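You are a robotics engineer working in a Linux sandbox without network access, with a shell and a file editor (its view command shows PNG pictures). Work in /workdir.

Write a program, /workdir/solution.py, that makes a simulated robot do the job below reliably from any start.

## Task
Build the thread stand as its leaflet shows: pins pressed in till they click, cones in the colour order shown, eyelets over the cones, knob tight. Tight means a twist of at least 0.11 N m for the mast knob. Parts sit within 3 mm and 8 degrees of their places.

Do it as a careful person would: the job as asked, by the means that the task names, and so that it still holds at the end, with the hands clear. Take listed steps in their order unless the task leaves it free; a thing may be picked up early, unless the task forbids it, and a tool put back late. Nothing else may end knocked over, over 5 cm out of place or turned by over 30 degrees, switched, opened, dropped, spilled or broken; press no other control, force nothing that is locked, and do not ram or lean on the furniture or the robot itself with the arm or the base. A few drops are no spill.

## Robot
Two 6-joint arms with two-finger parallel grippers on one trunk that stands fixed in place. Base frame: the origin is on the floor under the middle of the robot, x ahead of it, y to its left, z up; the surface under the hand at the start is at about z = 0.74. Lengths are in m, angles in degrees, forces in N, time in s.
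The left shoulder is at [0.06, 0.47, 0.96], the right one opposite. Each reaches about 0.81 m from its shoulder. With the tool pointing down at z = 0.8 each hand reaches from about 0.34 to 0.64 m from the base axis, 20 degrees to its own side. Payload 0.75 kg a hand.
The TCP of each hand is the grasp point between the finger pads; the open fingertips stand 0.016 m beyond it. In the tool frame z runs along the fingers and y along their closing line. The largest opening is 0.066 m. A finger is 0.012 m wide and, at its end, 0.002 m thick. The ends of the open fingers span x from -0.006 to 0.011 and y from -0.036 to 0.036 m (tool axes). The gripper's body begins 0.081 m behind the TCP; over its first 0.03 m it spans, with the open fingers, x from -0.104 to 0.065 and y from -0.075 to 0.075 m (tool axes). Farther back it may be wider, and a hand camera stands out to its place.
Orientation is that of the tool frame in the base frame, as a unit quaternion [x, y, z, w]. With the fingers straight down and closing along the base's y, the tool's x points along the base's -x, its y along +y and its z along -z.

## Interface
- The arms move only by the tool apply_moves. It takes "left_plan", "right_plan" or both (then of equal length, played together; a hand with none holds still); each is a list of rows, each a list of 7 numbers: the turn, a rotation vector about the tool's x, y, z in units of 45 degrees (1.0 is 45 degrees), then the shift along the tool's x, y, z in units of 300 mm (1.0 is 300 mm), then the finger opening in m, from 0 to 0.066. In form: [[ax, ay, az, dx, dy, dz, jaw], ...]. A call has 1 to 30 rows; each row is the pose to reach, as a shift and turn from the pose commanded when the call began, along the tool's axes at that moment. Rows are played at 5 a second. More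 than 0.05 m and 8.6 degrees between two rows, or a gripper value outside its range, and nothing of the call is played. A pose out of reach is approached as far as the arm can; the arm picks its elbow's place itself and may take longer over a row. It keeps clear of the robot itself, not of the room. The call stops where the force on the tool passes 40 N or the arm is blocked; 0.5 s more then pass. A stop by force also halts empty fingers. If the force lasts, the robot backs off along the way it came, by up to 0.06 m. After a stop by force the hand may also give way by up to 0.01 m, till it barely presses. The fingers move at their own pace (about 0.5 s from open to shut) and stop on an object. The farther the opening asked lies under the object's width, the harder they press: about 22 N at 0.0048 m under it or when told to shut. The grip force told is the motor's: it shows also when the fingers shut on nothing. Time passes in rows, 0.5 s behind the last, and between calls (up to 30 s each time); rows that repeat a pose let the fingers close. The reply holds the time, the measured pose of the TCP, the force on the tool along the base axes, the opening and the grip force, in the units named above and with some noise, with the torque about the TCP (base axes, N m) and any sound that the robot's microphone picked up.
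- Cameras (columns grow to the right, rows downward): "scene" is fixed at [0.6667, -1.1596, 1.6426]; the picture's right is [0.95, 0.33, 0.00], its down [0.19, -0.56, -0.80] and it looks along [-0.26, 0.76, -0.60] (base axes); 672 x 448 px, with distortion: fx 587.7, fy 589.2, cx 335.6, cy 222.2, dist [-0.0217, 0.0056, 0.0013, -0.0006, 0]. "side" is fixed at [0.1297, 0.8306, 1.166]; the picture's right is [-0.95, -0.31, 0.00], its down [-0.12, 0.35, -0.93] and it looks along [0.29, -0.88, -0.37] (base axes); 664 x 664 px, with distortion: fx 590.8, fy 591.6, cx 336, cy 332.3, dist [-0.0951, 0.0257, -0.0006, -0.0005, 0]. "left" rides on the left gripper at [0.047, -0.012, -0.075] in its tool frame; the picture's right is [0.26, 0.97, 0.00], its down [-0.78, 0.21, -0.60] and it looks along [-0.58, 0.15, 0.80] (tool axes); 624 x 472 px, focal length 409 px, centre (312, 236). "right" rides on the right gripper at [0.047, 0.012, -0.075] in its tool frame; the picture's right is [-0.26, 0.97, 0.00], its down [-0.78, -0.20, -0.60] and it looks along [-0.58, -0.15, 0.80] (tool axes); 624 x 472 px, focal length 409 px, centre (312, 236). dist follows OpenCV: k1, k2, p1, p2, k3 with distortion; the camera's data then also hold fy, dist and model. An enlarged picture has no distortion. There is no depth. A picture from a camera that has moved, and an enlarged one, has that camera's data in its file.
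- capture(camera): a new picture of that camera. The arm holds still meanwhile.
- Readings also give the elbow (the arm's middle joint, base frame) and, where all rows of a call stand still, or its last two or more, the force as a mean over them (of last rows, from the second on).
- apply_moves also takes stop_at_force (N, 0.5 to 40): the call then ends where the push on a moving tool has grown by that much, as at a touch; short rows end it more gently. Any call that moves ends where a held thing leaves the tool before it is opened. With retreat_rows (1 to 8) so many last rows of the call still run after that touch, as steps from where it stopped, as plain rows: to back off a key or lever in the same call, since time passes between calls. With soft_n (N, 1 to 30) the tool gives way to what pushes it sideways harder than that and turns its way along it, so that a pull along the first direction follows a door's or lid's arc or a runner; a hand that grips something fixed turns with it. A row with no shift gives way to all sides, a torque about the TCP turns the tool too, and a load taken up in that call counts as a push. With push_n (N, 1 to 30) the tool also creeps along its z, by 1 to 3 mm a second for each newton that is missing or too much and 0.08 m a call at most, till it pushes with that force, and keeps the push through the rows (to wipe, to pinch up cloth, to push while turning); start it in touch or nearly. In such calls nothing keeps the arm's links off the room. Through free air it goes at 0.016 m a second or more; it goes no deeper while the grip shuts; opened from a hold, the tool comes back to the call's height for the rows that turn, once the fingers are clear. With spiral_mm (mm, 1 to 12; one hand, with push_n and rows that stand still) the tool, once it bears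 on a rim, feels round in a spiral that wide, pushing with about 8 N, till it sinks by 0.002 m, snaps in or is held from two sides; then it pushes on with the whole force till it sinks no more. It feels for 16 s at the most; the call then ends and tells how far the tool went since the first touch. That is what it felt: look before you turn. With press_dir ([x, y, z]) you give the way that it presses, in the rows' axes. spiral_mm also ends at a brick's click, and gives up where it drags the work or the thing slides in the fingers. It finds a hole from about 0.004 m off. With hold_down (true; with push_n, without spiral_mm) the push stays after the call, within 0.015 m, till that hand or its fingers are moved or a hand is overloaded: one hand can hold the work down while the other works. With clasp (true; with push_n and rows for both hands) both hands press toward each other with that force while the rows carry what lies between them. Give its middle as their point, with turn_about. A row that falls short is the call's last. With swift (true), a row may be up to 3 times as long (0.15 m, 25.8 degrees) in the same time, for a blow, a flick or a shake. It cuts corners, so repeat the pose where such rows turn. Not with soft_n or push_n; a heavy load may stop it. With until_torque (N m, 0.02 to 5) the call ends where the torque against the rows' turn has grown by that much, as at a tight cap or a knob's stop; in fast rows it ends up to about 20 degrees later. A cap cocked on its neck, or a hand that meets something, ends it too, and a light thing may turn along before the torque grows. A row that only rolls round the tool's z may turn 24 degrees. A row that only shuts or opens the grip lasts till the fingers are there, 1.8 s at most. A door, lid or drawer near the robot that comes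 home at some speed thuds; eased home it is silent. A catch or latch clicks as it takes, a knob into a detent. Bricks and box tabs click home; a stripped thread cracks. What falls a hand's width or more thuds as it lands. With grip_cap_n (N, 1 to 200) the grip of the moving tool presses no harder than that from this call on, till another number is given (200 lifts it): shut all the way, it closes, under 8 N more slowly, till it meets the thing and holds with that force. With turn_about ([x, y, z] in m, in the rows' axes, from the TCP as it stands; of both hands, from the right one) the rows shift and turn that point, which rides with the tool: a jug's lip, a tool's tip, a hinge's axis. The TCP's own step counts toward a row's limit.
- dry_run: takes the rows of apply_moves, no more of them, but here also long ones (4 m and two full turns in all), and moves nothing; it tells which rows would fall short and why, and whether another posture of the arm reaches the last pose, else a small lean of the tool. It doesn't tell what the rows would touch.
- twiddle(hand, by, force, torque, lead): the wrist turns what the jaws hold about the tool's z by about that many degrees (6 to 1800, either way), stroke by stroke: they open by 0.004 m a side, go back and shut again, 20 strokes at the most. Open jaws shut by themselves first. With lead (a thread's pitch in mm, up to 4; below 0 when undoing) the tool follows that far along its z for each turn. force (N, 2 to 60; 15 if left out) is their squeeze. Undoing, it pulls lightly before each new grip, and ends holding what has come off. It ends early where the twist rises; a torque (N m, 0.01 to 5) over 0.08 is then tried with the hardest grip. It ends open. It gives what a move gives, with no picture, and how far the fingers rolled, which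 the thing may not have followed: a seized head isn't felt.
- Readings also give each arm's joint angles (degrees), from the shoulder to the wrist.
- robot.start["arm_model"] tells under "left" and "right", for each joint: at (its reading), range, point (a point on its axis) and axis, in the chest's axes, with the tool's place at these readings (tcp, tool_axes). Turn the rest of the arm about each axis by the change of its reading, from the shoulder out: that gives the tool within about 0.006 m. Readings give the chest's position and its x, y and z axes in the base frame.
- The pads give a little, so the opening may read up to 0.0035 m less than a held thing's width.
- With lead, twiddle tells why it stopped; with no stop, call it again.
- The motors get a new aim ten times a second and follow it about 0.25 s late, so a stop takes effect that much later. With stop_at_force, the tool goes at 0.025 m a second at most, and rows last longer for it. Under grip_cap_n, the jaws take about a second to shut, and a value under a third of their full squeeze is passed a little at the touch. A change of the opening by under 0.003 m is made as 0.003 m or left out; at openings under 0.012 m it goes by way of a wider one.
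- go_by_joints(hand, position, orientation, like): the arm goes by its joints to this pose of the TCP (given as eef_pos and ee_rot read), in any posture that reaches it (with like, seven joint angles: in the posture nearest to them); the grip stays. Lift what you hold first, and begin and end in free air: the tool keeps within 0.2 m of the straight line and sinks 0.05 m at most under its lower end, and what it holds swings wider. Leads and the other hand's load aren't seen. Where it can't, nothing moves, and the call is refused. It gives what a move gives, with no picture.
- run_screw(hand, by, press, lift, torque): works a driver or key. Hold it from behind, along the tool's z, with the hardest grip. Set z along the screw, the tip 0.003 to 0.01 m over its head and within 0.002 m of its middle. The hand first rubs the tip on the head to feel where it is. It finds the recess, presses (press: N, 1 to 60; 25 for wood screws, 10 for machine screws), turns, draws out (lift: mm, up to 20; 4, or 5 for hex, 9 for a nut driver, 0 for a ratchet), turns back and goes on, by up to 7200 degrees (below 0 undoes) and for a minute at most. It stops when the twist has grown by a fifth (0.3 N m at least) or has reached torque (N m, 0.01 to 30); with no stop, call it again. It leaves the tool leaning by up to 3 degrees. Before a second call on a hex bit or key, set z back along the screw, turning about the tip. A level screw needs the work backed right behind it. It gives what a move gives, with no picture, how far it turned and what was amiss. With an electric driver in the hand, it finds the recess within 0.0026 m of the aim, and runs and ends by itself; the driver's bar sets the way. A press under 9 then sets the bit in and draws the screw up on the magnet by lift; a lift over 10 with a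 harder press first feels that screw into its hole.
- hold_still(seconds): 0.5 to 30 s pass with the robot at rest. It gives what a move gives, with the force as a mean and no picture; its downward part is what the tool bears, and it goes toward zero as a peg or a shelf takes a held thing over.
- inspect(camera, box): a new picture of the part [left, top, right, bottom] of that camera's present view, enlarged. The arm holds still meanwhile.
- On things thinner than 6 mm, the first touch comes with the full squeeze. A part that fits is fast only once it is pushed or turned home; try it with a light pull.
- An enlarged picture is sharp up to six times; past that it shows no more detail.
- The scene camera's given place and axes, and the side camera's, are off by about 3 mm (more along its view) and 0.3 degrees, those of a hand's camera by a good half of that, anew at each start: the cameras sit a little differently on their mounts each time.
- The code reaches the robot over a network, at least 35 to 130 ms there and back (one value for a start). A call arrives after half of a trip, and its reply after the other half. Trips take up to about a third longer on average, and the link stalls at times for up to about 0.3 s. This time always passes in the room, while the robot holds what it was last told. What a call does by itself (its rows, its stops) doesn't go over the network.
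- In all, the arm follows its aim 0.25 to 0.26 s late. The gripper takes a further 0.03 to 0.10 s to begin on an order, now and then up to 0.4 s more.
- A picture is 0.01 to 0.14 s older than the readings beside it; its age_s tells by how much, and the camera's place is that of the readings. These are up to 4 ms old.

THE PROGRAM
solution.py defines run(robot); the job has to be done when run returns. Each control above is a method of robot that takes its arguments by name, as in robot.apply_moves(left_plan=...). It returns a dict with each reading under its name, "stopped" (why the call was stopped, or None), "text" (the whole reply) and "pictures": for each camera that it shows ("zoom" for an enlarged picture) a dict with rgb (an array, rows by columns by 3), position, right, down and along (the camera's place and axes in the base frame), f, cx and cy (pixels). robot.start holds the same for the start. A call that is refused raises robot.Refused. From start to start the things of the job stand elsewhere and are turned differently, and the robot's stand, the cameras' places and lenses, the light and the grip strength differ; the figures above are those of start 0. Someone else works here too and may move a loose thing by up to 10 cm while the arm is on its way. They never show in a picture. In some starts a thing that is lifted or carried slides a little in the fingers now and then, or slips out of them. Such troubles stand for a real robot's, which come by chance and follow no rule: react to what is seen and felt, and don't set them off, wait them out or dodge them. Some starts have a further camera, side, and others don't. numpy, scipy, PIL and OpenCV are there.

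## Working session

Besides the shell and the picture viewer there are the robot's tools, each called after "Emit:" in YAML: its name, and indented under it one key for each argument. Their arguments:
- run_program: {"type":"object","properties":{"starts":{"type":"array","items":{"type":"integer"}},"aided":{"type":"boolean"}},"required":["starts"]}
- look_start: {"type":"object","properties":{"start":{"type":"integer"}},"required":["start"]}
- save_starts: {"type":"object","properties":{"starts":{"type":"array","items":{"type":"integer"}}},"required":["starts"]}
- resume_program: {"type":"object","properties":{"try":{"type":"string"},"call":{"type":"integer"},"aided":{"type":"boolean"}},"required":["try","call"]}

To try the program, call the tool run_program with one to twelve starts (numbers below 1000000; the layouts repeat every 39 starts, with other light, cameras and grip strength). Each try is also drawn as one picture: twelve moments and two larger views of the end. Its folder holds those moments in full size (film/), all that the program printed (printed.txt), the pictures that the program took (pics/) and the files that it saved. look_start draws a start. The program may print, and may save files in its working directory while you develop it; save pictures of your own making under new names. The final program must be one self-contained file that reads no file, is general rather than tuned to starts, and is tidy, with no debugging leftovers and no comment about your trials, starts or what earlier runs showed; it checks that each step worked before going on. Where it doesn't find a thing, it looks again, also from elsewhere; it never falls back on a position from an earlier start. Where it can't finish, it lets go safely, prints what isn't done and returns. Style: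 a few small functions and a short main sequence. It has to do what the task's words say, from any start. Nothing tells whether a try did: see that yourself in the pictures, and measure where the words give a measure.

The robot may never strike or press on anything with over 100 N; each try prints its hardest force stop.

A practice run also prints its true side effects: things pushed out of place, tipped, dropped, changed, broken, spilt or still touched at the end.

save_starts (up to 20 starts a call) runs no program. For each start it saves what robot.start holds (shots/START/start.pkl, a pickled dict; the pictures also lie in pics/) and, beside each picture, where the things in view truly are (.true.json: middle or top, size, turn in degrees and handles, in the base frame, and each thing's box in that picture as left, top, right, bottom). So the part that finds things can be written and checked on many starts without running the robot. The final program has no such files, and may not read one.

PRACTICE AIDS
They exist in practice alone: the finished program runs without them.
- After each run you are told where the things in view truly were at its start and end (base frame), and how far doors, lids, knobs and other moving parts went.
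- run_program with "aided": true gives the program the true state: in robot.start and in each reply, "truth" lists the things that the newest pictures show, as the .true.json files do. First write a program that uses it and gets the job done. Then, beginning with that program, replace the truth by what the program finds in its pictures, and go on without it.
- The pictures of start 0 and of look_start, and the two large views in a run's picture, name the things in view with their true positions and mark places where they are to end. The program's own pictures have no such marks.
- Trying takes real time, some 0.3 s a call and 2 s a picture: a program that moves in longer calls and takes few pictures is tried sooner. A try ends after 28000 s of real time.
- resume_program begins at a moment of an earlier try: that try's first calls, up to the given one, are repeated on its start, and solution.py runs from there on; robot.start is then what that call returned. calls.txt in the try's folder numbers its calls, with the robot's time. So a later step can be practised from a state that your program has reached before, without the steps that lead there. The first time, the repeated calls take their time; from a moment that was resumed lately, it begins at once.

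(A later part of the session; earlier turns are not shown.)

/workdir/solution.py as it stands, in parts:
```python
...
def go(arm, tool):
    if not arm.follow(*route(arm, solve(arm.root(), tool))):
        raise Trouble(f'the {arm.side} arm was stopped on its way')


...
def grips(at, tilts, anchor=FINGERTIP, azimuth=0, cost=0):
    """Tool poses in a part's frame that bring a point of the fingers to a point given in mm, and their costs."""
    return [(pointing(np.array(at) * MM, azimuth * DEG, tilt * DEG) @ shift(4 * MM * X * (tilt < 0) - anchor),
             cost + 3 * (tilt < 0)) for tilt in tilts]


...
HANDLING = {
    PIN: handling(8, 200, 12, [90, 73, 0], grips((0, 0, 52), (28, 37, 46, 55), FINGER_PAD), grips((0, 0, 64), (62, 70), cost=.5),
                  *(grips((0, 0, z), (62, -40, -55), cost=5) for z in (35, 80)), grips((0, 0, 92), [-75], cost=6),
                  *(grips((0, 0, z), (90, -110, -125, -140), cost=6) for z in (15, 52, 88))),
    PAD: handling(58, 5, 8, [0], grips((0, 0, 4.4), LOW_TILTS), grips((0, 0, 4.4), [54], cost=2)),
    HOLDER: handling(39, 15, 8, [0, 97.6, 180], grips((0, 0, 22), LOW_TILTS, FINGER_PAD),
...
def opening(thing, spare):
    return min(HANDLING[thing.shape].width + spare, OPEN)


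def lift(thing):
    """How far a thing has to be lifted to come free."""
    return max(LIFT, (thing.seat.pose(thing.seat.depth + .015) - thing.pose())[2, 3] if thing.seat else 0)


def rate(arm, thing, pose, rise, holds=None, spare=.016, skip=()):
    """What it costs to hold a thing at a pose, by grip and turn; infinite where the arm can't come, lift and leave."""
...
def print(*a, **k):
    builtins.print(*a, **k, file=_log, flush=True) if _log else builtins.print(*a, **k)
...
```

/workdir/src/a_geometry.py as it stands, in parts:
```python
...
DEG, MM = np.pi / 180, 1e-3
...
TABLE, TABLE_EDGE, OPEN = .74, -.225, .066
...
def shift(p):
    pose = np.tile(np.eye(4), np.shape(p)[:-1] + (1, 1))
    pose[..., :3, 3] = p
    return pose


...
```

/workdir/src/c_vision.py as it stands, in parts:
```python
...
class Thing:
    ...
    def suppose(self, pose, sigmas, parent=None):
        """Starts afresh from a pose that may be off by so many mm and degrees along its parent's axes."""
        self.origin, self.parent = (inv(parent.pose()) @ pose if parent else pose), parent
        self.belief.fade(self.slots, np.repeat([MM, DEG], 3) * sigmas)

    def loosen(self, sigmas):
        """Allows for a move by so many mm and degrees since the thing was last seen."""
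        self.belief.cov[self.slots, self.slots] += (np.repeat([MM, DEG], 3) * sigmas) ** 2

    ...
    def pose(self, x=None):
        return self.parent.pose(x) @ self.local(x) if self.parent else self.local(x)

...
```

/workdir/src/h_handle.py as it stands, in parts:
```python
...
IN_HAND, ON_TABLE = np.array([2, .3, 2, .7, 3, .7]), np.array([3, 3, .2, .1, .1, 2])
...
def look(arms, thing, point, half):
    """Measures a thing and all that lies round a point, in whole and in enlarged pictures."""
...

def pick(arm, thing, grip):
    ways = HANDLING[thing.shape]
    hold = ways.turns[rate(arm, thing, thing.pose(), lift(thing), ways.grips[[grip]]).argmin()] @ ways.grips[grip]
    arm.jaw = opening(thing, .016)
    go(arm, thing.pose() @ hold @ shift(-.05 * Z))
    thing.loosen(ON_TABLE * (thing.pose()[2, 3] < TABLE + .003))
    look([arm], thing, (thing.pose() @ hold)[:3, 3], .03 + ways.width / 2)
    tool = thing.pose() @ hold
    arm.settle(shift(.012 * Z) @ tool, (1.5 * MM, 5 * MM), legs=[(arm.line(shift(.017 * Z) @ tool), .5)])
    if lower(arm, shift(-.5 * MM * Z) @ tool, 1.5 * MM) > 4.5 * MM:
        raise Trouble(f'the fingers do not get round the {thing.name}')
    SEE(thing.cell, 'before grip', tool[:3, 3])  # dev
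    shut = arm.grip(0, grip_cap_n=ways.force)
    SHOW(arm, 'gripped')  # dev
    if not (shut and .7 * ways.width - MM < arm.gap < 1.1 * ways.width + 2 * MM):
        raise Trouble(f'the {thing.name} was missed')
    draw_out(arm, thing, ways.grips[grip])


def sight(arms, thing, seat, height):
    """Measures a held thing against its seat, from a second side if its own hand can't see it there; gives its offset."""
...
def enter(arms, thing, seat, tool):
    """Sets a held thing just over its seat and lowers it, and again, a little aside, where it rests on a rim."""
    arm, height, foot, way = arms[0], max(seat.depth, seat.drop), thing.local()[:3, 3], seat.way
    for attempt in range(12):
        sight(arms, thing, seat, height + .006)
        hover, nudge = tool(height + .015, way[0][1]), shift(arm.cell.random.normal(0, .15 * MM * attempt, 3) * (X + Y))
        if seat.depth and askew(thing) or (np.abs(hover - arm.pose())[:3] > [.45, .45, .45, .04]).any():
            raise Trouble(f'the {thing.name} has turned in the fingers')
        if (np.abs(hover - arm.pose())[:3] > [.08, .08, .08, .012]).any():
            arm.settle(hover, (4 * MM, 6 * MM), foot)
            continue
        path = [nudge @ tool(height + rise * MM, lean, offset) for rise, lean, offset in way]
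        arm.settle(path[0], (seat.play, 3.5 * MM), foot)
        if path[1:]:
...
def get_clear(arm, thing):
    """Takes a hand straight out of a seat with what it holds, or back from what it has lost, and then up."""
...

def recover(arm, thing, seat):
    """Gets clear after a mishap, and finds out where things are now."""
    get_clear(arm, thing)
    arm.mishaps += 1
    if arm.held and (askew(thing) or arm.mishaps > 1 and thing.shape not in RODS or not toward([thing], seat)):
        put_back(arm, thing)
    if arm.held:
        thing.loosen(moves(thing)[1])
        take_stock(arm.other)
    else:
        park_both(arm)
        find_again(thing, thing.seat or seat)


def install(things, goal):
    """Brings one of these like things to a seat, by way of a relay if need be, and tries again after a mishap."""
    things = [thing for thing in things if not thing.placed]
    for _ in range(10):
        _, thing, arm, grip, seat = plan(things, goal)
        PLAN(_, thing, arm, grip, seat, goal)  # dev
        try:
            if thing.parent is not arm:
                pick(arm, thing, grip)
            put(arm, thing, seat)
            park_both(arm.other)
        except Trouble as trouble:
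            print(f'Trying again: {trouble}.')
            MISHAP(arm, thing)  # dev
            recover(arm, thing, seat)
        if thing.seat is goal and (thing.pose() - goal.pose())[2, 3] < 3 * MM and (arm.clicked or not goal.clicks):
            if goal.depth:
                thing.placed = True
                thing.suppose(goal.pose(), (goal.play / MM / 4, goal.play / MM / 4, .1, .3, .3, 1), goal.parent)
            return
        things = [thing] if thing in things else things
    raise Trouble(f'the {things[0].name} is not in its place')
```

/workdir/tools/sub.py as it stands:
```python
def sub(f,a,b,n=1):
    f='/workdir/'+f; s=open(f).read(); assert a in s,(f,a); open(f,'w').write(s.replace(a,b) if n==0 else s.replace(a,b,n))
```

```bash
cd /workdir && cat src/d_arm.py src/e_plan.py
```

```text
# -------------------------------------------------------------------- arms

STIFFNESS = np.array([43, 380, 380, 76, 100, 10.4])
FRICTION = np.array([.26, .2, .48, .14, .13, .35]) * DEG
DRIFT = np.full(6, .04 * DEG)


def fill(low, high, radius):
    """Balls (x, y, z, radius) that fill a box given in mm."""
    rows = [np.linspace(a + radius, b - radius, int(np.ceil((b - a - 2 * radius) / (1.5 * radius))) + 1)
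            for a, b in zip(low, high)]
    return np.array([[*p, radius] for p in product(*rows)]) * MM


FINGER_BALLS = np.r_[np.array([[3.7 - .08 * d + x * (3 + .15 * d), 1.3 + .29 * d, 16 - d, 1.6 + .2 * d] for x in (-1, 0, 1)
                               for d in (1.5, 5, 10, 16, 24, 34, 46, 58)]) * MM, fill((-26, 2, -74), (24, 48, -48), 13)]
HAND_BALLS = np.r_[fill((-30, -77, -96), (30, 77, -68), 14), fill((-38, -36, -235), (34, 36, -90), 36),
                   fill((-116, -27, -131), (-36, 27, -85), 16), fill((40, -24, -92), (66, 24, -68), 11)]


class Arm:
    """One arm. Its joint angles are the true ones as far as they are known, unless called readings."""

    def __init__(self, cell, side):
        robot, belief = cell.robot, cell.belief
        self.cell, self.robot, self.belief, self.side = cell, robot, belief, side
        self.shoulder, self.read_root = SHOULDERS[side], shift(SHOULDERS[side])
        self.signs = np.array([1, 1, 1, 1, 1, 1] if side == 'right' else [-1, 1, 1, -1, 1, -1])
        self.offset_slots, self.drift_slots = belief.add(np.full(6, 1.5 * DEG)), belief.add(DRIFT)
        self.flex_slots = belief.add(np.array([0, .05, .15, .2, .3, .2]) * DEG)
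        self.mount_slots = belief.add(np.repeat([2 * MM, .2 * DEG], 3))
        self.root_slots = belief.add([0, 3 * MM, 4 * MM, .25 * DEG, .25 * DEG, 0])
        self.jaw, self.clicked, self.table_tone = OPEN, False, np.zeros(3)
        self.took_at, self.mishaps = None, 0
        self.take(robot.start)
        self.read_mount = inv(self.read_pose) @ camera_pose(robot.start['pictures'][side])
        self.aim, self.doubt = self.reading - self.sag(self.reading), np.full(6, 30.)

    def take(self, reply):
        self.reply, self.gap = reply, reply[self.side + '_finger_gap']
        self.read_pose = shift(reply[self.side + '_eef_pos'])
        self.read_pose[:3, :3] = Rotation.from_quat(reply[self.side + '_ee_rot']).as_matrix()
        q = np.delete(reply[self.side + '_joint angles'], 2) * DEG * self.signs
        poses = chain(self.read_root, q)
        self.reading = q + np.linalg.pinv(levers(poses, poses[-1][:3, 3])) @ (self.read_pose - poses[-1])[:3, 3]
        self.clicked |= 'snap' in str(reply.get('heard'))
        self.force = np.array(reply.get(self.side + '_mean force', reply[self.side + '_contact_force']))  # dev

    @property
    def held(self):
        return next((thing for thing in self.cell.parts if thing.parent is self), None)

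    def ancestry(self):
        return np.arange(self.offset_slots[0], self.root_slots[-1] + 1)

    def error(self, q, x=None):
        x = self.belief.x if x is None else x
        return x[self.offset_slots] + x[self.drift_slots] + x[self.flex_slots] * weight_torques(q)

    def joints(self, x=None, reading=None):
        reading = self.reading if reading is None else reading
        return reading + self.error(reading, x)

    def root(self, x=None):
        return self.read_root @ twist((self.belief.x if x is None else x)[self.root_slots])

    def mount(self, x=None):
        return self.read_mount @ twist((self.belief.x if x is None else x)[self.mount_slots])

    def pose(self, x=None, reading=None):
        return chain(self.root(x), self.joints(x, reading))[-1]

    def sag(self, q):
        return weight_torques(q) / STIFFNESS

    def friction(self, q):
        return FRICTION + np.abs(self.sag(q)) * [0, .43, 0, 0, 0, 0]

    def send(self, aims, **options):
        """Plays the motors' aims as rows; tells whether nothing stopped them."""
        for first in range(0, len(aims), 30):
            part = aims[first:first + 30]
            steps = untwist(inv(chain(self.read_root, self.aim)[-1]) @ chain(self.read_root, part)[-1])
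            rows = np.c_[steps[:, 3:] / (45 * DEG), steps[:, :3] / .3, np.full(len(part), self.jaw)]
            before, self.aim = self.reading, part[-1].copy()
            self.take(self.robot.apply_moves(**{self.side + '_plan': rows.tolist()}, **options))
            self.belief.fade(self.drift_slots, DRIFT, np.exp(-norm(self.reading - before) / .4))
            self.doubt += .15 + 8 * norm(self.reading - before)
            if stopped := self.reply['stopped']:
                self.aim, self.doubt = self.reading.copy(), np.full(6, 30.)
                SHOW(self, 'STOPPED')  # dev
            if (thing := self.held) and ('left the tool' in str(stopped) or self.gap < .6 * HANDLING[thing.shape].width):
                thing.suppose(thing.pose(), 0)
                raise Trouble(f'the {thing.name} slipped out')
            if stopped:
                return False
        return True

    def follow(self, *legs, push=0 * Z, free=True, **options):
        """Moves along legs of (joint angles, pace), making up for sag and friction, pushing with a force."""
        aims, start = [self.aim], self.reading
        for path, pace in legs:
            wanted = np.vstack([start, path - self.error(path - self.error(path))])
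            wanted = in_rows(wanted, pace)
            ways = np.tanh(np.diff(wanted, axis=0) / (.015 * DEG))
            aims += [*(wanted[1:] - self.sag(wanted[1:]) + ways * self.friction(wanted[1:]))]
            aims, start = aims + aims[-1:] * (pace > .1), wanted[-1]
        poses = chain(self.read_root, start)
        aims = np.array(aims) + np.outer(np.arange(len(aims)) > 0, push @ levers(poses, poses[-1][:3, 3]) / STIFFNESS)
        arrived = self.send(in_rows(aims, 1.15, thin=False)[1:], **options)
        LAG(self, wanted, ways, arrived and free)  # dev
        if arrived and free:
            self.learn(ways[-1], pace < .1)
        return arrived

    def learn(self, ways, slow):
        """Corrects where the motors are thought to aim by where the joints came to rest."""
        lag, friction = self.reading - self.sag(self.reading) - self.aim, self.friction(self.reading)
        dragged = (np.abs(ways) > .9) & slow
        surprise = np.where(dragged, lag + ways * friction, lag - np.clip(lag, -1.3 * friction, 1.3 * friction))
        gain = self.doubt / (self.doubt + 1)
        self.aim, self.doubt = self.aim + gain * surprise, np.where(dragged, gain, self.doubt)

    def line(self, goal, start=None):
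        """Joint angles along the straight way to a tool pose."""
        start = self.pose() if start is None else start
        step = untwist(inv(start) @ goal)
        count = int(max(norm(step[:3]) / .01, norm(step[3:]) / (3 * DEG))) + 1
        return solve(self.root(), np.array([start @ twist(step * (k + 1) / count) for k in range(count)]))

    def slide(self, goal, pace=.6, **options):
        return self.follow((self.line(goal), pace), **options)

    def settle(self, goal, within, at=0 * Z, tries=4, legs=()):
        """Eases down to a pose, all joints on the move, until a point of the tool is near its place or rests on something."""
        q, above = solve(self.root(), np.array([goal, shift(5 * MM * Z) @ goal]))
        run_up = above - np.where(q - above > -.02 * DEG, .35, -.35) * DEG
        miss = 0 * Z
        for _ in range(tries):
            self.follow(*legs, (run_up, .6), (np.linspace(run_up, q, 2)[1:], .075))
            before, miss, legs = miss, carry(goal - self.pose(), at[None])[0], ()
            SHOW(self, 'settle', goal)  # dev
            if norm(miss[:2]) < within[0] and abs(miss[2]) < within[1] or max(before[2], miss[2]) < -8 * MM:
                break
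        if norm(miss) > .012:
            raise Trouble(f'the {self.side} hand does not get to its place')

    def grip(self, opening, **options):
        self.jaw = float(np.clip(opening, 0, OPEN))
        return self.send(np.array([self.aim]), **options)

    def snap(self, box=None):
        if box is None:
            return View(self, self.robot.capture(camera=self.side)['pictures'][self.side])
        return View(self, self.robot.inspect(camera=self.side, box=[float(v) for v in box])['pictures']['zoom'])


def in_rows(path, pace, thin=True):
    """Spreads a path of joint angles into steps that one row may take."""
    tools = chain(np.eye(4), path)[-1]
    steps = untwist(inv(tools[:-1]) @ tools[1:])
    sizes = np.maximum.reduce([norm(steps[:, :3], axis=1) / .04, norm(steps[:, 3:], axis=1) / (7 * DEG),
                               np.abs(np.diff(path, axis=0)).max(1) / (7 * DEG)]) / pace + 1e-9
    marks = np.r_[0, np.cumsum(sizes if thin else np.ceil(sizes))]
    at = np.linspace(0, marks[-1], int(np.ceil(marks[-1])) + 1)
    return np.stack([np.interp(at, marks, column) for column in path.T], -1)


# ---------------------------------------------------------------- planning

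FOREARM_BALLS = np.array([[0, 0, z, .04] for z in np.arange(0, .31, .05)])
ROOM, SELF_GUARD = .025, .018
TRAVEL = np.array([.55, .55, .4, .2, .25, .15])


def balls_of(thing):
    """Balls that fill a held thing, in the tool's frame."""
    balls = np.concatenate([fill((c - h) / MM, (c + h) / MM, np.clip(h.min() / MM, 4, 14)) for c, h in
                            ((row[:3], np.maximum(row[3:6] + row[6] * (X + Y), 4 * MM)) for row in thing.shape.bulk)])
    balls = balls[thing.shape.distance(balls[:, :3]) < -.25 * balls[:, 3]]
    return np.c_[carry(thing.local(), balls[:, :3]), balls[:, 3]]


def body(arm, q, opening, loaded=True):
    """Centres and radii of balls that fill the forearm and hand, with what it holds."""
    fingers = [(FINGER_BALLS + [0, opening / 2, 0, 0]) * [1, side, 1, 1] for side in (-1, 1)]
    hand = np.concatenate([HAND_BALLS, *fingers] + ([balls_of(arm.held)] if arm.held and loaded else []))
    poses = chain(arm.root(), q)
    return (np.concatenate([carry(poses[-1], hand[:, :3]), carry(poses[2], FOREARM_BALLS[:, :3])], -2),
            np.r_[hand[:, 3], FOREARM_BALLS[:, 3]])


def gaps(arm, q, opening, skip=(), loaded=True):
    """How far each ball of the arm stays from all that is known, up to a limit, and the balls' radii."""
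    centres, sizes = body(arm, q, opening, loaded)
    radii = np.broadcast_to(sizes, centres.shape[:-1])
    as_read = body(arm, q - arm.error(q), opening, loaded)[0]
    gap = np.minimum(np.minimum(centres[..., 2] - TABLE, PLATFORM.distance(as_read) - SELF_GUARD) - radii, 2 * ROOM)
    for thing in arm.cell.things:
        if thing.parent is not arm and thing not in skip:
            pose = thing.pose()
            near = ((centres - pose[:3, 3]) ** 2).sum(-1) < (thing.shape.span + radii + 2 * ROOM) ** 2
            gap[near] = np.minimum(gap[near], thing.shape.distance(carry(inv(pose), centres[near])) - radii[near])
    others, widths = body(arm.other, arm.other.joints(), arm.other.gap, loaded=False)
    near = (np.abs(centres - (others.max(0) + others.min(0)) / 2) < np.ptp(others, axis=0) / 2 + .12).all(-1)
    gap[near] = np.minimum(gap[near], (cdist(centres[near], others) - widths).min(1) - radii[near])
    return gap, sizes


def clearance(arm, q):
    return gaps(arm, q, max(arm.gap, arm.jaw))[0].min(-1)


def waypoints(arm, ends, count):
    """Random postures that lie between two others, but higher and nearer to the shoulder."""
    random = arm.cell.random
    blend = np.clip(random.uniform(-.5, 1.5, (count, 1)), 0, 1)
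    offsets = random.uniform((-.25, -.1, 0), (.03, .2, .3), (count, 3)) * random.uniform(.15, 1, (count, 1))
    tools = shift(offsets * np.sign(arm.shoulder)) @ chain(arm.root(), ends[0] + blend * (ends[1] - ends[0]))[-1]
    q = solve(arm.root(), tools)
    return q[reachable(q)]


def shortest_path(nodes, free):
    """The nodes on a short way from the first to the second over free links, if there is one."""
    lengths = cdist(nodes, nodes)
    links = lengths * (lengths <= np.sort(lengths)[:, :14].max(1)[:, None])
    while (before := dijkstra(links, directed=False, indices=1, return_predecessors=True)[1])[0] >= 0:
        path = [0]
        while path[-1] != 1 and free(path[-1], before[path[-1]]):
            path.append(before[path[-1]])
        if path[-1] == 1:
            return path
        links[path[-1], before[path[-1]]] = links[before[path[-1]], path[-1]] = 0


def route(arm, goal, room=ROOM, count=300):
    """Legs of a way to a goal on which nothing is touched."""
    @cache
    def free(a, b):
        q = np.linspace(nodes[a], nodes[b], int(norm((nodes[a] - nodes[b]) * TRAVEL) / .012) + 4)
        needed = np.minimum((end_room - 3 * MM + 200 * room ** 2 * cdist(q * TRAVEL, ends * TRAVEL)).min(1), room)
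        return all((clearance(arm, q[k::3]) > needed[k::3]).all() for k in range(3))

    nodes = ends = np.array([arm.joints(), goal])
    end_room, legs = clearance(arm, ends), []
    if end_room[1] < -3 * MM or not reachable(goal):
        raise Trouble(f'the {arm.side} arm cannot get there')
    if free(0, 1):
        return [(np.linspace(*ends, 12)[1:], 1.)]
    spots = waypoints(arm, ends, count)
    nodes = np.r_[ends, spots[clearance(arm, spots) > room]]
    if not (path := shortest_path(nodes * TRAVEL, free)):
        if room < .01:
            raise Trouble(f'no free way for the {arm.side} arm')
        return route(arm, goal, .6 * room, count + 100)
    while path[1:]:
        last = next(k for k in range(len(path) - 1, 0, -1) if free(path[0], path[k]))
        legs, path = legs + [(np.linspace(nodes[path[0]], nodes[path[last]], 12)[1:], 1.)], path[last:]
    return legs


def go(arm, tool):
    if not arm.follow(*route(arm, solve(arm.root(), tool))):
        raise Trouble(f'the {arm.side} arm was stopped on its way')
```

```bash
cd /workdir && cp -r src src_bak6 && python - <<'EOF'
exec(open('tools/sub.py').read())
H='src/h_handle.py'
sub(H,'''def pick(arm, thing, grip):
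    ways = HANDLING[thing.shape]
    hold = ways.turns[rate(arm, thing, thing.pose(), lift(thing), ways.grips[[grip]]).argmin()] @ ways.grips[grip]
    arm.jaw = opening(thing, .016)
    go(arm, thing.pose() @ hold @ shift(-.05 * Z))
    thing.loosen(ON_TABLE * (thing.pose()[2, 3] < TABLE + .003))
    look([arm], thing, (thing.pose() @ hold)[:3, 3], .03 + ways.width / 2)
    tool = thing.pose() @ hold
''','''def come_before(arm, thing, hold):
    """Brings the open fingers before a thing and measures it, anew if it has moved; gives the tool pose that takes it."""
    arm.jaw = opening(thing, .016)
    for _ in range(3):
        go(arm, (expected := thing.pose() @ hold) @ shift(-.05 * Z))
        thing.loosen(ON_TABLE * (thing.pose()[2, 3] < TABLE + .003))
        look([arm], thing, expected[:3, 3], .03 + HANDLING[thing.shape].width / 2)
        if norm((thing.pose() @ hold - expected)[:3, 3]) < .012:
            break
    return thing.pose() @ hold


def pick(arm, thing, grip):
    ways = HANDLING[thing.shape]
    turn = ways.turns[rate(arm, thing, thing.pose(), lift(thing), ways.grips[[grip]]).argmin()]
    tool = come_before(arm, thing, turn @ ways.grips[grip])
''')
sub(H,'''        sight(arms, thing, seat, height + .006)
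        hover,''','''        if sight(arms, thing, seat, height + .006)[2] > seat.depth - 2 * MM:
            height, way = max(seat.depth, seat.drop), seat.way
        hover,''')
sub(H,'''def recover(arm, thing, seat):
    """Gets clear after a mishap, and finds out where things are now."""
    get_clear(arm, thing)
    arm.mishaps += 1
''','''def take_as_seated(thing):
    seat, thing.placed = thing.seat, True
    thing.suppose(seat.pose(), (seat.play / MM / 4, seat.play / MM / 4, .1, .3, .3, 1), seat.parent)


def recover(arm, thing, seat):
    """Gets clear after a mishap, and finds out where things are now."""
    get_clear(arm, thing)
    arm.mishaps += 1
    for support in (arm.cell.mast, arm.cell.bar):
        if support.placed:
            take_as_seated(support)
''')
sub(H,'''            if goal.depth:
                thing.placed = True
                thing.suppose(goal.pose(), (goal.play / MM / 4, goal.play / MM / 4, .1, .3, .3, 1), goal.parent)
            return
''','''            if goal.depth:
                take_as_seated(thing)
                print(f'In place: {thing.name}.')
            return
''')
EOF
grep -n "def suppose" -A22 src/c_vision.py src/f_cell.py src/b_shapes.py src/a_geometry.py | head -60; python build.py final; awk 'length>130{print FILENAME": "FNR": "length}' solution.py; cat exp/whole.py exp/common.py
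```

```text
src/c_vision.py:24:    def suppose(self, pose, sigmas, parent=None):
src/c_vision.py-25-        """Starts afresh from a pose that may be off by so many mm and degrees along its parent's axes."""
src/c_vision.py-26-        self.origin, self.parent = (inv(parent.pose()) @ pose if parent else pose), parent
src/c_vision.py-27-        self.belief.fade(self.slots, np.repeat([MM, DEG], 3) * sigmas)
src/c_vision.py-28-
src/c_vision.py-29-    def loosen(self, sigmas):
src/c_vision.py-30-        """Allows for a move by so many mm and degrees since the thing was last seen."""
src/c_vision.py-31-        self.belief.cov[self.slots, self.slots] += (np.repeat([MM, DEG], 3) * sigmas) ** 2
src/c_vision.py-32-
src/c_vision.py-33-    @property
src/c_vision.py-34-    def known(self):
src/c_vision.py-35-        return self.origin[2, 3] > -1
src/c_vision.py-36-
src/c_vision.py-37-    @property
src/c_vision.py-38-    def squash(self):
src/c_vision.py-39-        """The share of its width that a felt pad keeps between the fingers."""
src/c_vision.py-40-        return min((self.parent.gap + .4 * MM) / .0574, 1) if self.shape is PAD and isinstance(self.parent, Arm) else 1
src/c_vision.py-41-
src/c_vision.py-42-    def ancestry(self):
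src/c_vision.py-43-        """The places in the belief on which the pose depends."""
src/c_vision.py-44-        return np.r_[self.slots, self.parent.ancestry()] if self.parent else self.slots
src/c_vision.py-45-
src/c_vision.py-46-    def local(self, x=None):
1775 lines
solution.py: 214: 132
solution.py: 278: 132
solution.py: 926: 133
def run(robot): go_on(robot,save=False)
class Counting:
    def __init__(s,robot,n=0): s._r=robot; _st['calls']=n
    def __getattr__(s,k):
        v=getattr(s._r,k)
        if not callable(v) or k=='Refused': return v
        def f(**kw): _st['calls']+=1; return v(**kw)
        return f
class _P(pickle.Pickler):
    def persistent_id(s,o):
        if isinstance(o,type) and o.__name__ in('Cell','Arm','Thing','Belief','View','Shape','Seat'): return ('class',o.__name__)
        if o is s.robot: return ('robot',)
        if isinstance(o,Shape):
            for k,v in list(globals().items())+list(CONES.items()):
                if v is o: return ('shape',k)
class _U(pickle.Unpickler):
    def persistent_load(s,p): return s.robot if p[0]=='robot' else CONES[p[1]] if p[1] in CONES else globals()[p[1]]
def save_state(c,name):
    with open(name+'.state','wb') as f: p=_P(f); p.robot=c.robot; p.dump((c,_st.get('calls')))
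    print('STATE',name,'call',_st.get('calls'))
def dump(c,name,what):
    with open(name,'wb') as f: p=_P(f); p.robot=c.robot; p.dump(what)
def load_state(robot,path,take=True):
    u=_U(open('/workdir/runs/'+path+'.state','rb')); u.robot=robot=Counting(robot); c,_st['calls']=u.load()
    for t in c.things: t.__dict__.setdefault('seat',None); t.__dict__.setdefault('ends_unknown',False)
    for a in c.arms: a.__dict__.setdefault('mishaps',0); a.__dict__.setdefault('took_at',None)
    c.__dict__.setdefault('caution',np.zeros(6))
    if take:
        for a in c.arms: a.take(robot.start)
    return c
def gaze0(arm, P, dist, az, tilt, px=(0,-.3)):
    T = pointing(0*Z, az*DEG, tilt*DEG); C = T@arm.mount()
    return shift(np.array(P)-carry(C, unit(np.array([[*px,1.]]))*dist)[0])@T
def radial(arm,P): return heading(np.array(P)-arm.shoulder)/DEG
def zoom0(arm, P, half):
    Q = carry(inv(arm.pose()@arm.mount()), np.array([P]))[0]; u,v = Q[:2]/Q[2]*408.7+[312,236]; k=min(max(half*408.7/Q[2],40),235)
    u=np.clip(u,k*1.32,624-k*1.32); v=np.clip(v,k,472-k)
    return arm.snap([max(0,u-k*1.32),max(0,v-k),min(624,u+k*1.32),min(472,v+k)])
_run,_install,_survey,_Cell,_tighten,_steps=run,install,survey,Cell,tighten,steps
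def go_on(robot,state=None,last=None,**st):
    """Runs the real main; with a state, from after that state's step on."""
    global install,survey,Cell,tighten,read_colours,steps
    st={**dict(save=True,verbose=True,see=False,adopt=True,record=True),**st}
    class Done(Exception): pass
    def survey(c):
        _st.update(save=False,verbose=False,adopt=False); views=_survey(c); _st.update(st); return views
    def steps(c):
        if not state: c.step=0; save_state(c,'s0')
        for things,seat in _steps(c):
            on=[t for t in things if t.placed and t.parent is seat.parent and norm((t.local()-seat.local)[:3,3])<.01]
            if not on and not all(t.placed for t in things): yield things,seat
    def install(things,seat):
        c=things[0].cell; c.step+=1; print('STEP',c.step,things[0].name,f'cpu {time.process_time():.0f} wall {time.time()-t0:.0f}')
        try: _install(things,seat)
        except Trouble as t:
            print('Trying FAILED STEP',t)
            raise
        save_state(c,f's{c.step}')
        if c.step==last: raise Done
    def tighten(knob):
        print('STEP tighten',f'cpu {time.process_time():.0f} wall {time.time()-t0:.0f}'); _tighten(knob); print('STEP end',f'cpu {time.process_time():.0f} wall {time.time()-t0:.0f}')
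    t0=time.time(); _st['cams']=list(robot.start.get('pictures',{}))
    if state:
        c=load_state(robot,state); _st.update(st); Cell=lambda robot:c; survey=read_colours=lambda *a:None
    else: robot=Counting(robot)
    try: _run(robot)
    except Done: pass
```

```bash
cd /workdir && cat src/a_geometry.py src/c_vision.py
```

```text
"""Builds the thread stand of the leaflet with two arms and their hand cameras."""
from collections import namedtuple
from contextlib import suppress
from copy import copy
from functools import cache, cached_property
from itertools import pairwise, permutations, product
from types import SimpleNamespace

import cv2
import numpy as np
from numpy.linalg import inv, norm
from scipy.sparse.csgraph import dijkstra
from scipy.spatial.distance import cdist
from scipy.spatial.transform import Rotation

DEG, MM = np.pi / 180, 1e-3
X, Y, Z = np.eye(3)
TABLE, TABLE_EDGE, OPEN = .74, -.225, .066


class Trouble(Exception):
    """A step did not work out."""


# ---------------------------------------------------------------- geometry

def shift(p):
    pose = np.tile(np.eye(4), np.shape(p)[:-1] + (1, 1))
    pose[..., :3, 3] = p
    return pose


def spin(axis, angle):
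    i, j = (axis + 1) % 3, (axis + 2) % 3
    pose = np.tile(np.eye(4), np.shape(angle) + (1, 1))
    pose[..., i, i] = pose[..., j, j] = np.cos(angle)
    pose[..., j, i], pose[..., i, j] = np.sin(angle), -np.sin(angle)
    return pose


def twist(v):
    pose = shift(v[:3])
    pose[:3, :3] = cv2.Rodrigues(np.array(v[3:], float))[0]
    return pose


def untwist(pose):
    return np.concatenate([pose[..., :3, 3], Rotation.from_matrix(pose[..., :3, :3]).as_rotvec()], -1)


def carry(pose, points):
    return points @ pose[..., :3, :3].swapaxes(-1, -2) + pose[..., None, :3, 3]


def unit(v):
    return v / np.maximum(norm(v, axis=-1, keepdims=True), 1e-12)


def heading(v):
    return np.arctan2(v[..., 1], v[..., 0])


def wrap(angle):
    return (angle + np.pi) % (2 * np.pi) - np.pi


def pointing(point, azimuth, tilt):
    """Tool pose at a point, with the fingers leaning from straight down toward an azimuth."""
    return shift(point) @ spin(2, azimuth) @ spin(1, np.pi - tilt)


def slopes(function, x, step=1e-5):
    here = function(x)
    return np.stack([(function(x + step * e) - here) / step for e in np.eye(len(x))], -1)


# -------------------------------------------------------------- kinematics

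SHOULDERS = {'left': np.array([.06, .47, .96]), 'right': np.array([.06, -.47, .96])}
UPPER, FORE, HAND = np.array([.05955, 0, .3]), .3, .19974
LINKS = [(2, 0 * Z), (1, 0 * Z), (1, UPPER), (2, FORE * Z), (1, 0 * Z), (2, 0 * Z)]
CRANK = np.arctan2(UPPER[0], UPPER[2])
LOWEST, HIGHEST = np.array([[-150, -98, 27, -165, 10, -165], [150, 69.5, 172, 165, 121, 165]]) * DEG
MASSES = [(1, .79, .75 * UPPER), (2, .32, .106 * Z), (3, .41, -.049 * Z), (4, .115, .047 * Z),
          (5, .74, np.array([-.019, 0, .105]))]


def chain(root, q):
    """Poses of the six joints and of the tool, from the pose of the shoulder."""
    poses = [root]
    for k, (axis, offset) in enumerate(LINKS):
        poses.append(poses[-1] @ shift(offset) @ spin(axis, q[..., k]))
    return poses[1:] + [poses[-1] @ shift(HAND * Z)]


def levers(poses, point):
    """How fast a point that rides with the tool moves with each joint."""
    return np.stack([np.cross(pose[..., :3, axis], point - pose[..., :3, 3])
                     for pose, (axis, _) in zip(poses, LINKS)], -1)


def weight_torques(q):
    poses, torques = chain(np.eye(4), q), np.zeros(np.shape(q))
    for link, mass, at in MASSES:
        centre = poses[link][..., :3, :3] @ at + poses[link][..., :3, 3]
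        for k in range(1, link + 1):
            axis, lever = poses[k][..., :3, LINKS[k][0]], centre - poses[k][..., :3, 3]
            torques[..., k] += 9.81 * mass * (axis[..., 1] * lever[..., 0] - axis[..., 0] * lever[..., 1])
    return torques


def solve(root, tool):
    """Joint angles for tool poses; the elbow comes out straight where they are out of reach."""
    tool = inv(root) @ tool
    wrist = tool[..., :3, 3] - HAND * tool[..., :3, 2]
    waist, upper = heading(wrist), norm(UPPER)
    bend = np.arccos(np.clip(((wrist ** 2).sum(-1) - upper ** 2 - FORE ** 2) / (2 * upper * FORE), -1, 1))
    lean = (np.arctan2(norm(wrist[..., :2], axis=-1), wrist[..., 2])
            - np.arctan2(FORE * np.sin(bend), upper + FORE * np.cos(bend)))
    rest = spin(1, -lean - bend) @ spin(2, -waist) @ tool
    return np.stack([waist, lean - CRANK, bend + CRANK, heading(rest[..., :, 2]),
                     np.arccos(np.clip(rest[..., 2, 2], -1, 1)), np.arctan2(rest[..., 2, 1], -rest[..., 2, 0])], -1)


def reachable(q):
    return ((q > LOWEST) & (q < HIGHEST)).all(-1)


# ------------------------------------------------------------------ belief

class Belief:
    """One Kalman filter over the arms' reading errors and the poses of all things."""

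    def __init__(self):
        self.x, self.cov = np.zeros(0), np.zeros((0, 0))

    def add(self, sigmas):
        slots = len(self.x) + np.arange(len(sigmas))
        self.x, self.cov = np.pad(self.x, (0, len(slots))), np.pad(self.cov, (0, len(slots)))
        self.fade(slots, sigmas)
        return slots

    def fade(self, slots, sigmas, keep=0.):
        """Forgets these values, or all but a share of them."""
        self.x[slots] *= keep
        self.cov[slots] *= keep
        self.cov[:, slots] *= keep
        self.cov[slots, slots] += (1 - keep ** 2) * np.square(sigmas)

    def predict(self, pose_of, slots):
        """A pose that depends on these values, its slopes and its covariance."""
        def varied(values):
            x = self.x.copy()
            x[slots] = values
            return untwist(inv(pose) @ pose_of(x))
        pose, jacobian = pose_of(self.x), np.zeros((6, len(self.x)))
        jacobian[:, slots] = slopes(varied, self.x[slots])
        return pose, jacobian, jacobian @ self.cov @ jacobian.T + np.diag(np.repeat([.1 * MM, .02 * DEG], 3) ** 2)

    def correct(self, jacobian, before, change, after):
        gain = self.cov @ jacobian.T @ inv(before)
        self.x += gain @ change
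        self.cov -= gain @ (before - after) @ gain.T
        self.cov = (self.cov + self.cov.T) / 2


# ------------------------------------------------------------------ vision

TONES = np.array([[1, 3, 0], [1, -3, 3], [1, 0, -3]], np.float32) / 3
SIZE_ERROR = .2 * MM


def camera_pose(picture):
    pose = shift(picture['position'])
    pose[:3, :3] = Rotation.from_matrix(np.transpose([picture[k] for k in ('right', 'down', 'along')])).as_matrix()
    return pose


class Thing:
    """A part whose pose is estimated: in the room, on another thing or in a hand."""

    def __init__(self, cell, name, shape):
        self.cell, self.belief, self.name, self.shape = cell, cell.belief, name, shape
        self.slots, self.origin, self.parent = cell.belief.add(np.zeros(6)), shift(-Z), None
        self.seat, self.placed, self.ends_unknown = None, False, False
        cell.things.append(self)

    def suppose(self, pose, sigmas, parent=None):
        """Starts afresh from a pose that may be off by so many mm and degrees along its parent's axes."""
        self.origin, self.parent = (inv(parent.pose()) @ pose if parent else pose), parent
        self.belief.fade(self.slots, np.repeat([MM, DEG], 3) * sigmas)

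    def loosen(self, sigmas):
        """Allows for a move by so many mm and degrees since the thing was last seen."""
        self.belief.cov[self.slots, self.slots] += (np.repeat([MM, DEG], 3) * sigmas) ** 2

    @property
    def known(self):
        return self.origin[2, 3] > -1

    @property
    def squash(self):
        """The share of its width that a felt pad keeps between the fingers."""
        return min((self.parent.gap + .4 * MM) / .0574, 1) if self.shape is PAD and isinstance(self.parent, Arm) else 1

    def ancestry(self):
        """The places in the belief on which the pose depends."""
        return np.r_[self.slots, self.parent.ancestry()] if self.parent else self.slots

    def local(self, x=None):
        pivot = FINGERTIP if isinstance(self.parent, Arm) else self.origin[:3, 3]
        return shift(pivot) @ twist((self.belief.x if x is None else x)[self.slots]) @ shift(-pivot) @ self.origin

    def pose(self, x=None):
        return self.parent.pose(x) @ self.local(x) if self.parent else self.local(x)

    def point(self, at=(0, 0, 0)):
        return carry(self.pose(), np.array([at]) * MM)[0]

    def distance(self, points):
        return self.shape.distance(carry(inv(self.pose()), np.atleast_2d(points)))


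class View:
    """A picture of a hand camera."""

    def __init__(self, arm, picture):
        self.arm, self.rgb = arm, picture['rgb']
        self.image = cv2.GaussianBlur(self.rgb.astype(np.float32), (0, 0), .8)
        self.f, self.centre = picture['f'], np.array([picture['cx'], picture['cy']]) - .5
        self.size = np.array(self.rgb.shape[1::-1])
        self.q, self.gap = solve(arm.read_root, camera_pose(picture) @ inv(arm.read_mount)), arm.gap
        self.other_hand = body(arm.other, arm.other.joints(), arm.other.gap, loaded=False)
        self.mask_fingers()

    def mask_fingers(self):
        self.clear = np.ones(self.rgb.shape[:2], np.uint8)
        for side, part in product((-1, 1), (FINGER, CARRIAGE)):
            corners = self.pixels(carry(inv(self.arm.mount()), (part + Y * self.gap / 2) * [1, side, 1]))
            cv2.fillConvexPoly(self.clear, cv2.convexHull(np.clip(corners, -2e4, 2e4).astype(np.int32)), 0)
        self.clear = cv2.erode(self.clear, np.ones((3, 3), np.uint8), iterations=int(self.f / 100))

    def camera(self, x=None):
        return self.arm.pose(x, self.q) @ self.arm.mount(x)

    def pixels(self, points):
        return points[..., :2] / np.maximum(points[..., 2:], 2 * MM) * self.f + self.centre

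    def enlarged(self, point, half):
        """A new picture of the part that reaches so far round a point."""
        at = carry(inv(self.camera()), point[None])[0]
        size = self.size * np.clip(2 * half * self.f / abs(at[2]) / self.size[1], 1 / 6, .99)
        corner = np.clip(self.pixels(at) - size / 2, 0, self.size - size - .01)
        return self.arm.snap([*corner, *(corner + size)])

    def sample(self, image, uv):
        flat = uv.astype(np.float32).reshape(-1, max(uv.shape[-2], 1), 2)
        values = cv2.remap(image, flat, None, cv2.INTER_LINEAR) if flat.size else np.zeros(0)
        return values.reshape(uv.shape[:-1] + image.shape[2:])

    def tones(self, uv):
        """Lightness and two hues at these pixels, against those of the table."""
        return np.log(self.sample(self.image, uv) + 6) @ TONES - self.arm.table_tone

    @cached_property
    def streaks(self):
        """How clearly something thin stands out at each pixel; negative at known things and at the blocks' rims."""
        cell, grey, disc = self.arm.cell, np.log(self.image.mean(-1) + 6), np.ones((13, 13), np.uint8)
        thin = cv2.morphologyEx(grey, cv2.MORPH_CLOSE, disc) - cv2.morphologyEx(grey, cv2.MORPH_OPEN, disc)
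        (uv, spots), known = self.on_level(TABLE), 1 - self.clear
        taken = ~in_sight(cell, self.camera()[:3, 3], spots, self.other_hand, [cell.base, cell.rack])
        taken |= (cell.rest.distance(spots) < .04) | (carry(inv(cell.rest.pose()), spots)[:, 0] < TABLE_EDGE)
        taken |= np.min([thing.distance(spots) for thing in cell.parts[2:]], 0) < .012
        for block, share in product([cell.base, cell.rack], (0, 1, 2)):
            level = block.shape.bulk[0, 2]
            spots = self.on_level(TABLE + share * level)[1] * (X + Y) + (TABLE + level) * Z
            taken |= np.abs(block.distance(spots)) < 4 * MM
        known[uv[taken, 1], uv[taken, 0]] = 1
        return np.where(cv2.dilate(known, disc[:7, :7]), np.float32(-1), np.clip(thin / .2 - .3, 0, 1))

    def on_level(self, z):
        """A grid of the picture's clear pixels, and where their rays meet a level."""
        camera, uv = self.camera(), np.argwhere(self.clear[::4, ::4])[:, ::-1] * 4
        rays = (uv - self.centre) / self.f @ camera[:3, :2].T + camera[:3, 2]
        return uv, camera[:3, 3] + rays * (z - camera[2, 3]) / np.minimum(rays[:, 2:], -.01)

    def shows(self, points, but=()):
        """Which points, in the camera's frame, are in the picture with nothing known before them."""
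        uv, camera = self.pixels(points), self.camera()
        seen = (self.sample(self.clear, uv) > 0) & ((uv > 3) & (uv < self.size - 4)).all(1)
        seen[seen] = in_sight(self.arm.cell, camera[:3, 3], carry(camera, points[seen]), self.other_hand, but)
        return seen

    def count(self, thing):
        return len(self.edges(thing, inv(self.camera()) @ thing.pose())[0])

    def edges(self, thing, pose):
        """A thing's edge points in view: in its own frame, in pixels, their normals and their tints."""
        place, along, outward, tint = thing.shape.outline(inv(pose)[:3, 3])
        place = place * [1, thing.squash, 1]
        uv, ahead, outside = (self.pixels(carry(pose, place + 1e-4 * step)) for step in (0, along, outward))
        normal = unit(ahead - uv) @ [[0, 1], [-1, 0]]
        normal *= np.sign(((outside - uv) * normal).sum(1))[:, None]
        seen = np.flatnonzero(((uv > 0) & (uv < self.size)).all(1))
        seen = seen[::len(seen) // 300 + 1]
        seen = seen[self.shows(carry(pose, place[seen]), [thing])]
        return place[seen], uv[seen], normal[seen], tint[seen]


def in_sight(cell, eye, points, balls, but=()):
    """Which points an eye sees past some balls and the known things."""
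    rays, centres = unit(points - eye), balls[0] - eye
    along = np.clip(rays @ centres.T, 0, norm(points - eye, axis=1)[:, None])
    seen = ((centres ** 2).sum(1) - 2 * along * (rays @ centres.T) + along ** 2 > (1.15 * balls[1]) ** 2).all(1)
    for thing in cell.parts:
        if thing not in but and thing.known and seen.any():
            back = inv(thing.pose())
            seen[seen] = ~thing.shape.hides(carry(back, eye[None])[0], carry(back, points[seen]))
    return seen


def tones_on(views, thing, groups):
    """The tones of groups of points on a thing, as the pictures show them."""
    tones = np.ma.masked_all((len(views), groups.size // 3, 3))
    for view, tone in zip(views, tones):
        points = carry(inv(view.camera()) @ thing.pose(), groups.reshape(-1, 3))
        seen = view.shows(points, [thing])
        tone[seen] = view.tones(view.pixels(points[seen]))
    return np.ma.median(tones.reshape(-1, *groups.shape), (0, 2)).filled(np.nan)


def contrast(change, tint):
    return np.where(tint.any(-1), (change * tint).sum(-1), norm(change, axis=-1) / 3 ** .5)


def rough_fit(view, thing, pose, root):
    """Tries poses over the likely range; returns the best, in standard deviations, and the step in pixels."""
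    place, uv, normal, tint = (a[::len(a) // 150 + 1] for a in view.edges(thing, pose))
    moves = slopes(lambda w: view.pixels(carry(pose @ twist(root @ w), place)), np.zeros(6))
    _, spans, ways = np.linalg.svd((moves * normal[..., None]).sum(1), full_matrices=False)
    spans = 3.5 * spans[:4] / np.sqrt(len(uv) / 2)
    step = next(s for s in 1.5 * 1.15 ** np.arange(60) if np.prod(2 * np.round(spans / s) + 1) < 12000)
    trials = np.array(list(product(*(np.arange(-round(s / step), round(s / step) + 1) * step * 3.5 / s for s in spans))))
    trials = trials[norm(trials, axis=1) < 4] @ ways[:4]
    image = cv2.GaussianBlur(view.image, (0, 0), .45 * step)
    at = uv + (moves @ trials.T).transpose(2, 0, 1)
    strength = contrast(view.sample(image, at + .8 * step * normal) - view.sample(image, at - .8 * step * normal), tint)
    score = (np.tanh(strength / 12) * view.sample(view.clear, at)).mean(1) - .004 * (trials ** 2).sum(1)
    return trials[score.argmax()], step


def nearest_edges(view, uv, normal, tint, reach):
    """For each point, how far along its normal the picture's edge lies, and how sure that is."""
    steps = np.arange(-reach - 1, reach + 2)[:, None]
    profile = sum(view.sample(view.image, (uv + k * normal @ [[0, 1], [-1, 0]])[:, None] + steps * normal[:, None])
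                  for k in (-1, 0, 1)) / 3
    strength = contrast((profile[:, 2:] - profile[:, :-2]) / 2, tint[:, None])
    best = np.clip((strength * np.exp(-.7 * (steps[1:-1, 0] / reach) ** 2)).argmax(1), 1, 2 * reach - 1)
    a, b, c = (strength[np.arange(len(uv)), best + k] for k in (-1, 0, 1))
    offset = best - reach + np.clip((a - c) / 2 / np.minimum(a - 2 * b + c, -1e-6), -1, 1)
    return offset, np.clip((b - 1) / 3, 0, 1) * (b >= np.maximum(a, c))


def align(view, thing, pose, spread):
    """Fits a thing to a picture: the change of its pose, its new covariance and the share of edges met."""
    root = np.linalg.cholesky(spread)
    if len(view.edges(thing, pose)[0]) < 12:
        return None, None, 0
    w, step = rough_fit(view, thing, pose, root)
    slack = np.hypot(.5, .12 * MM * view.f / norm(pose[:3, 3]))
    for reach in np.ceil(np.geomspace(max(2.5 * step, 4 * slack), 4 * slack, 5)).astype(int):
        place, uv, normal, tint = view.edges(thing, pose @ twist(root @ w))
        if len(uv) < 12:
            return None, None, 0
        miss, sure = nearest_edges(view, uv, normal, tint, reach)
        rates = slopes(lambda v: (view.pixels(carry(pose @ twist(root @ v), place)) * normal).sum(1), w)
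        for scale in (1, .5, .3):
            weight = sure / (1 + (miss / (scale * reach)) ** 2) ** 2 / slack ** 2 * min(1, 60 / len(uv))
            certainty = rates.T @ (rates * weight[:, None]) + np.eye(6)
            change = np.linalg.solve(certainty, rates.T @ (weight * miss) - w)
            w, miss = w + change, miss - rates @ change
    met = sure * (np.abs(miss) < 3 * slack)
    TRACE(view, uv + normal * (rates @ change)[:, None], met, w)  # dev
    return root @ w, root @ inv(certainty) @ root.T, met.mean() * (norm(w) < 6)


def measure(view, thing, least=.45):
    """Corrects the belief by how a thing shows in a picture; gives the share of its edges met, if enough."""
    slots = np.union1d(view.arm.ancestry(), thing.ancestry())
    pose, jacobian, spread = thing.belief.predict(lambda x: inv(view.camera(x)) @ thing.pose(x), slots)
    zoom = np.r_[inv(pose)[:3, 3], 0 * Z] * SIZE_ERROR / max(thing.shape.girth, .012)
    spread += np.outer(zoom, zoom) + np.diag(thing.cell.caution ** 2)
    change, after, share = align(view, thing, pose, spread)
    NOTE(thing, share, change, after, least)  # dev
    if share >= least:
        thing.belief.correct(jacobian, spread, change, after)
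    return share * (share >= least)


def calibrate(arm, views):
    """Finds how a camera sits on its hand, from where it shows the open fingers, and how it shows the table."""
    view, fingers = copy(views[0]), SimpleNamespace(shape=open_fingers(), squash=1)
    view.image, view.shows = np.max([v.image for v in views], 0), lambda points, _: points[:, 2] > 0
    view.clear = np.ones_like(view.clear)
    pose, jacobian, spread = arm.belief.predict(lambda x: inv(arm.mount(x)), arm.mount_slots)
    change, after, share = align(view, fingers, pose, spread)
    fingers.name = 'fingers'; NOTE(fingers, share, change, after, .6)  # dev
    if share > .6:
        arm.belief.correct(jacobian, spread, change, after + np.diag(np.repeat([.4 * MM, .1 * DEG], 3) ** 2))
    tones = []
    for view in views:
        view.mask_fingers()
        uv, spots = view.on_level(TABLE)
        tones.append(view.tones(uv)[(np.abs(spots[:, :2] - [.44, 0]) < [.15, .55]).all(1)])
    arm.table_tone = np.median(np.concatenate(tones), 0)


def probes(shape, rest, level, random):
    """Points inside a resting thing, on the level around it and in its holes."""
    cloud = random.uniform(shape.edges[:, 0].min(0), shape.edges[:, 0].max(0), (3000, 3))
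    inside = carry(rest, cloud[shape.distance(cloud) < -2 * MM])
    cloud = random.uniform(-1, 1, (60000, 3)) * (shape.span + .02) * (X + Y)
    gap = np.min([shape.distance(carry(inv(rest), cloud + Z * z)) for z in (4 * MM, 20 * MM)], 0)
    holes = carry(rest, shape.holes) if len(shape.holes) == 7 and rest[2, 2] > .9 else np.zeros((0, 3))
    return np.r_[inside[:24], cloud[np.argsort(np.abs(gap - 5 * MM - .1 * shape.span))[:21]], holes] + level * Z


def likeness(view, shape, ground, points, spots):
    """How well a picture bears out that a thing rests at each spot (x, y, turn), and how much of it it would show."""
    back, marks = inv(view.camera()), np.zeros((2, len(spots)))
    places = spots * (X + Y) + TABLE * Z
    near = view.sample(view.clear, view.pixels(carry(back, places[:, None] + shape.span * around(5)))).any(1)
    near |= view.sample(view.clear, view.pixels(carry(back, places + points[-1, 2] * Z))) > 0
    if near.any():
        poses = (back @ shift(places[near]) @ spin(2, spots[near, 2])).astype(np.float32)
        uv = view.pixels(carry(poses, points.astype(np.float32)))
        seen, found = view.sample(view.clear, uv), view.tones(uv)
        lights = np.sort(np.where(seen[:, 24:45], found[:, 24:45, 0], 9), 1)
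        found[..., 0] -= lights[np.arange(len(uv)), seen[:, 24:45].sum(1) // 2, None]
        body = np.exp(-(((found[:, :24] - shape.paint) / ([.35, .08, .08] + .25 * np.abs(shape.paint))) ** 2).sum(-1))
        ring = np.exp(-(((found[:, 24:45] - ground.paint * (Y + Z)) / [.35, .07, .07]) ** 2).sum(-1))
        if shape in RODS:
            streaks = view.sample(view.streaks, uv)
            seen, body, ring = seen * (streaks >= 0), streaks[:, :24], (1 - streaks[:, 24:45]) ** 2
        hole = np.clip(1.5 * (np.sort(found[:, 45:-1, 0])[:, 1] - found[:, -1, 0]), .15, 1) if len(points) > 45 else 1
        shown = seen[:, :24].mean(1) * np.sqrt(seen[:, 24:45].mean(1)) * seen[:, 45:].all(1)
        marks[:, near] = (body * seen[:, :24]).mean(1) * np.sqrt((ring * seen[:, 24:45]).mean(1)) * hole * (shown > 0), shown
    return marks


def sightings(cell, views, shape, middle, reach, tilt=0, ground=TABLETOP):
    """Scores and poses, best first, for a thing of this shape that rests on some ground within reach of a point."""
    def score(spots):
        borne_out, shown = sum(likeness(view, shape, ground, points, spots) for view in views)
        return borne_out / (shown + .5)

    rest, level = shape.resting(tilt), 2 * ground.bulk[0, 2]
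    points, pool = probes(shape, rest, level, cell.random), np.zeros((1, 3))
    for view in views:
        spots = view.on_level(TABLE + points[-1, 2])[1]
        spots[:, 2] = cell.random.uniform(-np.pi, np.pi, len(spots))
        spots = np.r_[spots[(np.abs(spots[:, :2] - middle[:2]) < reach).all(1)], pool[:1]]
        pool = np.r_[pool, spots[np.argsort(-likeness(view, shape, ground, points, spots)[0])[:200]]]
    spots = apart(pool, score(pool), .1 * shape.span + 2 * MM)[:80]
    for size in np.geomspace(.15 * shape.span, MM, 8):
        steps = cell.random.normal(0, size, (12, len(spots), 3)) * [1, 1, 1 / shape.span]
        trials = spots + steps * (np.arange(12) > 0)[:, None, None]
        scores = score(trials.reshape(-1, 3)).reshape(12, -1)
        spots = trials[scores.argmax(0), np.arange(len(spots))]
    spots = apart(spots, scores.max(0), .02)
    SIGHT(np.c_[score(spots), spots] if len(spots) else [])  # dev
    return score(spots), shift(spots * (X + Y) + (TABLE + level) * Z) @ spin(2, spots[:, 2]) @ rest


def apart(spots, scores, distance):
    """The spots that score, best first, without those near a better one."""
    spots = spots[np.argsort(-scores)[:(scores > .03).sum()]]
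    return spots[~np.tril(cdist(spots[:, :2], spots[:, :2]) < distance, -1).any(1)]
```

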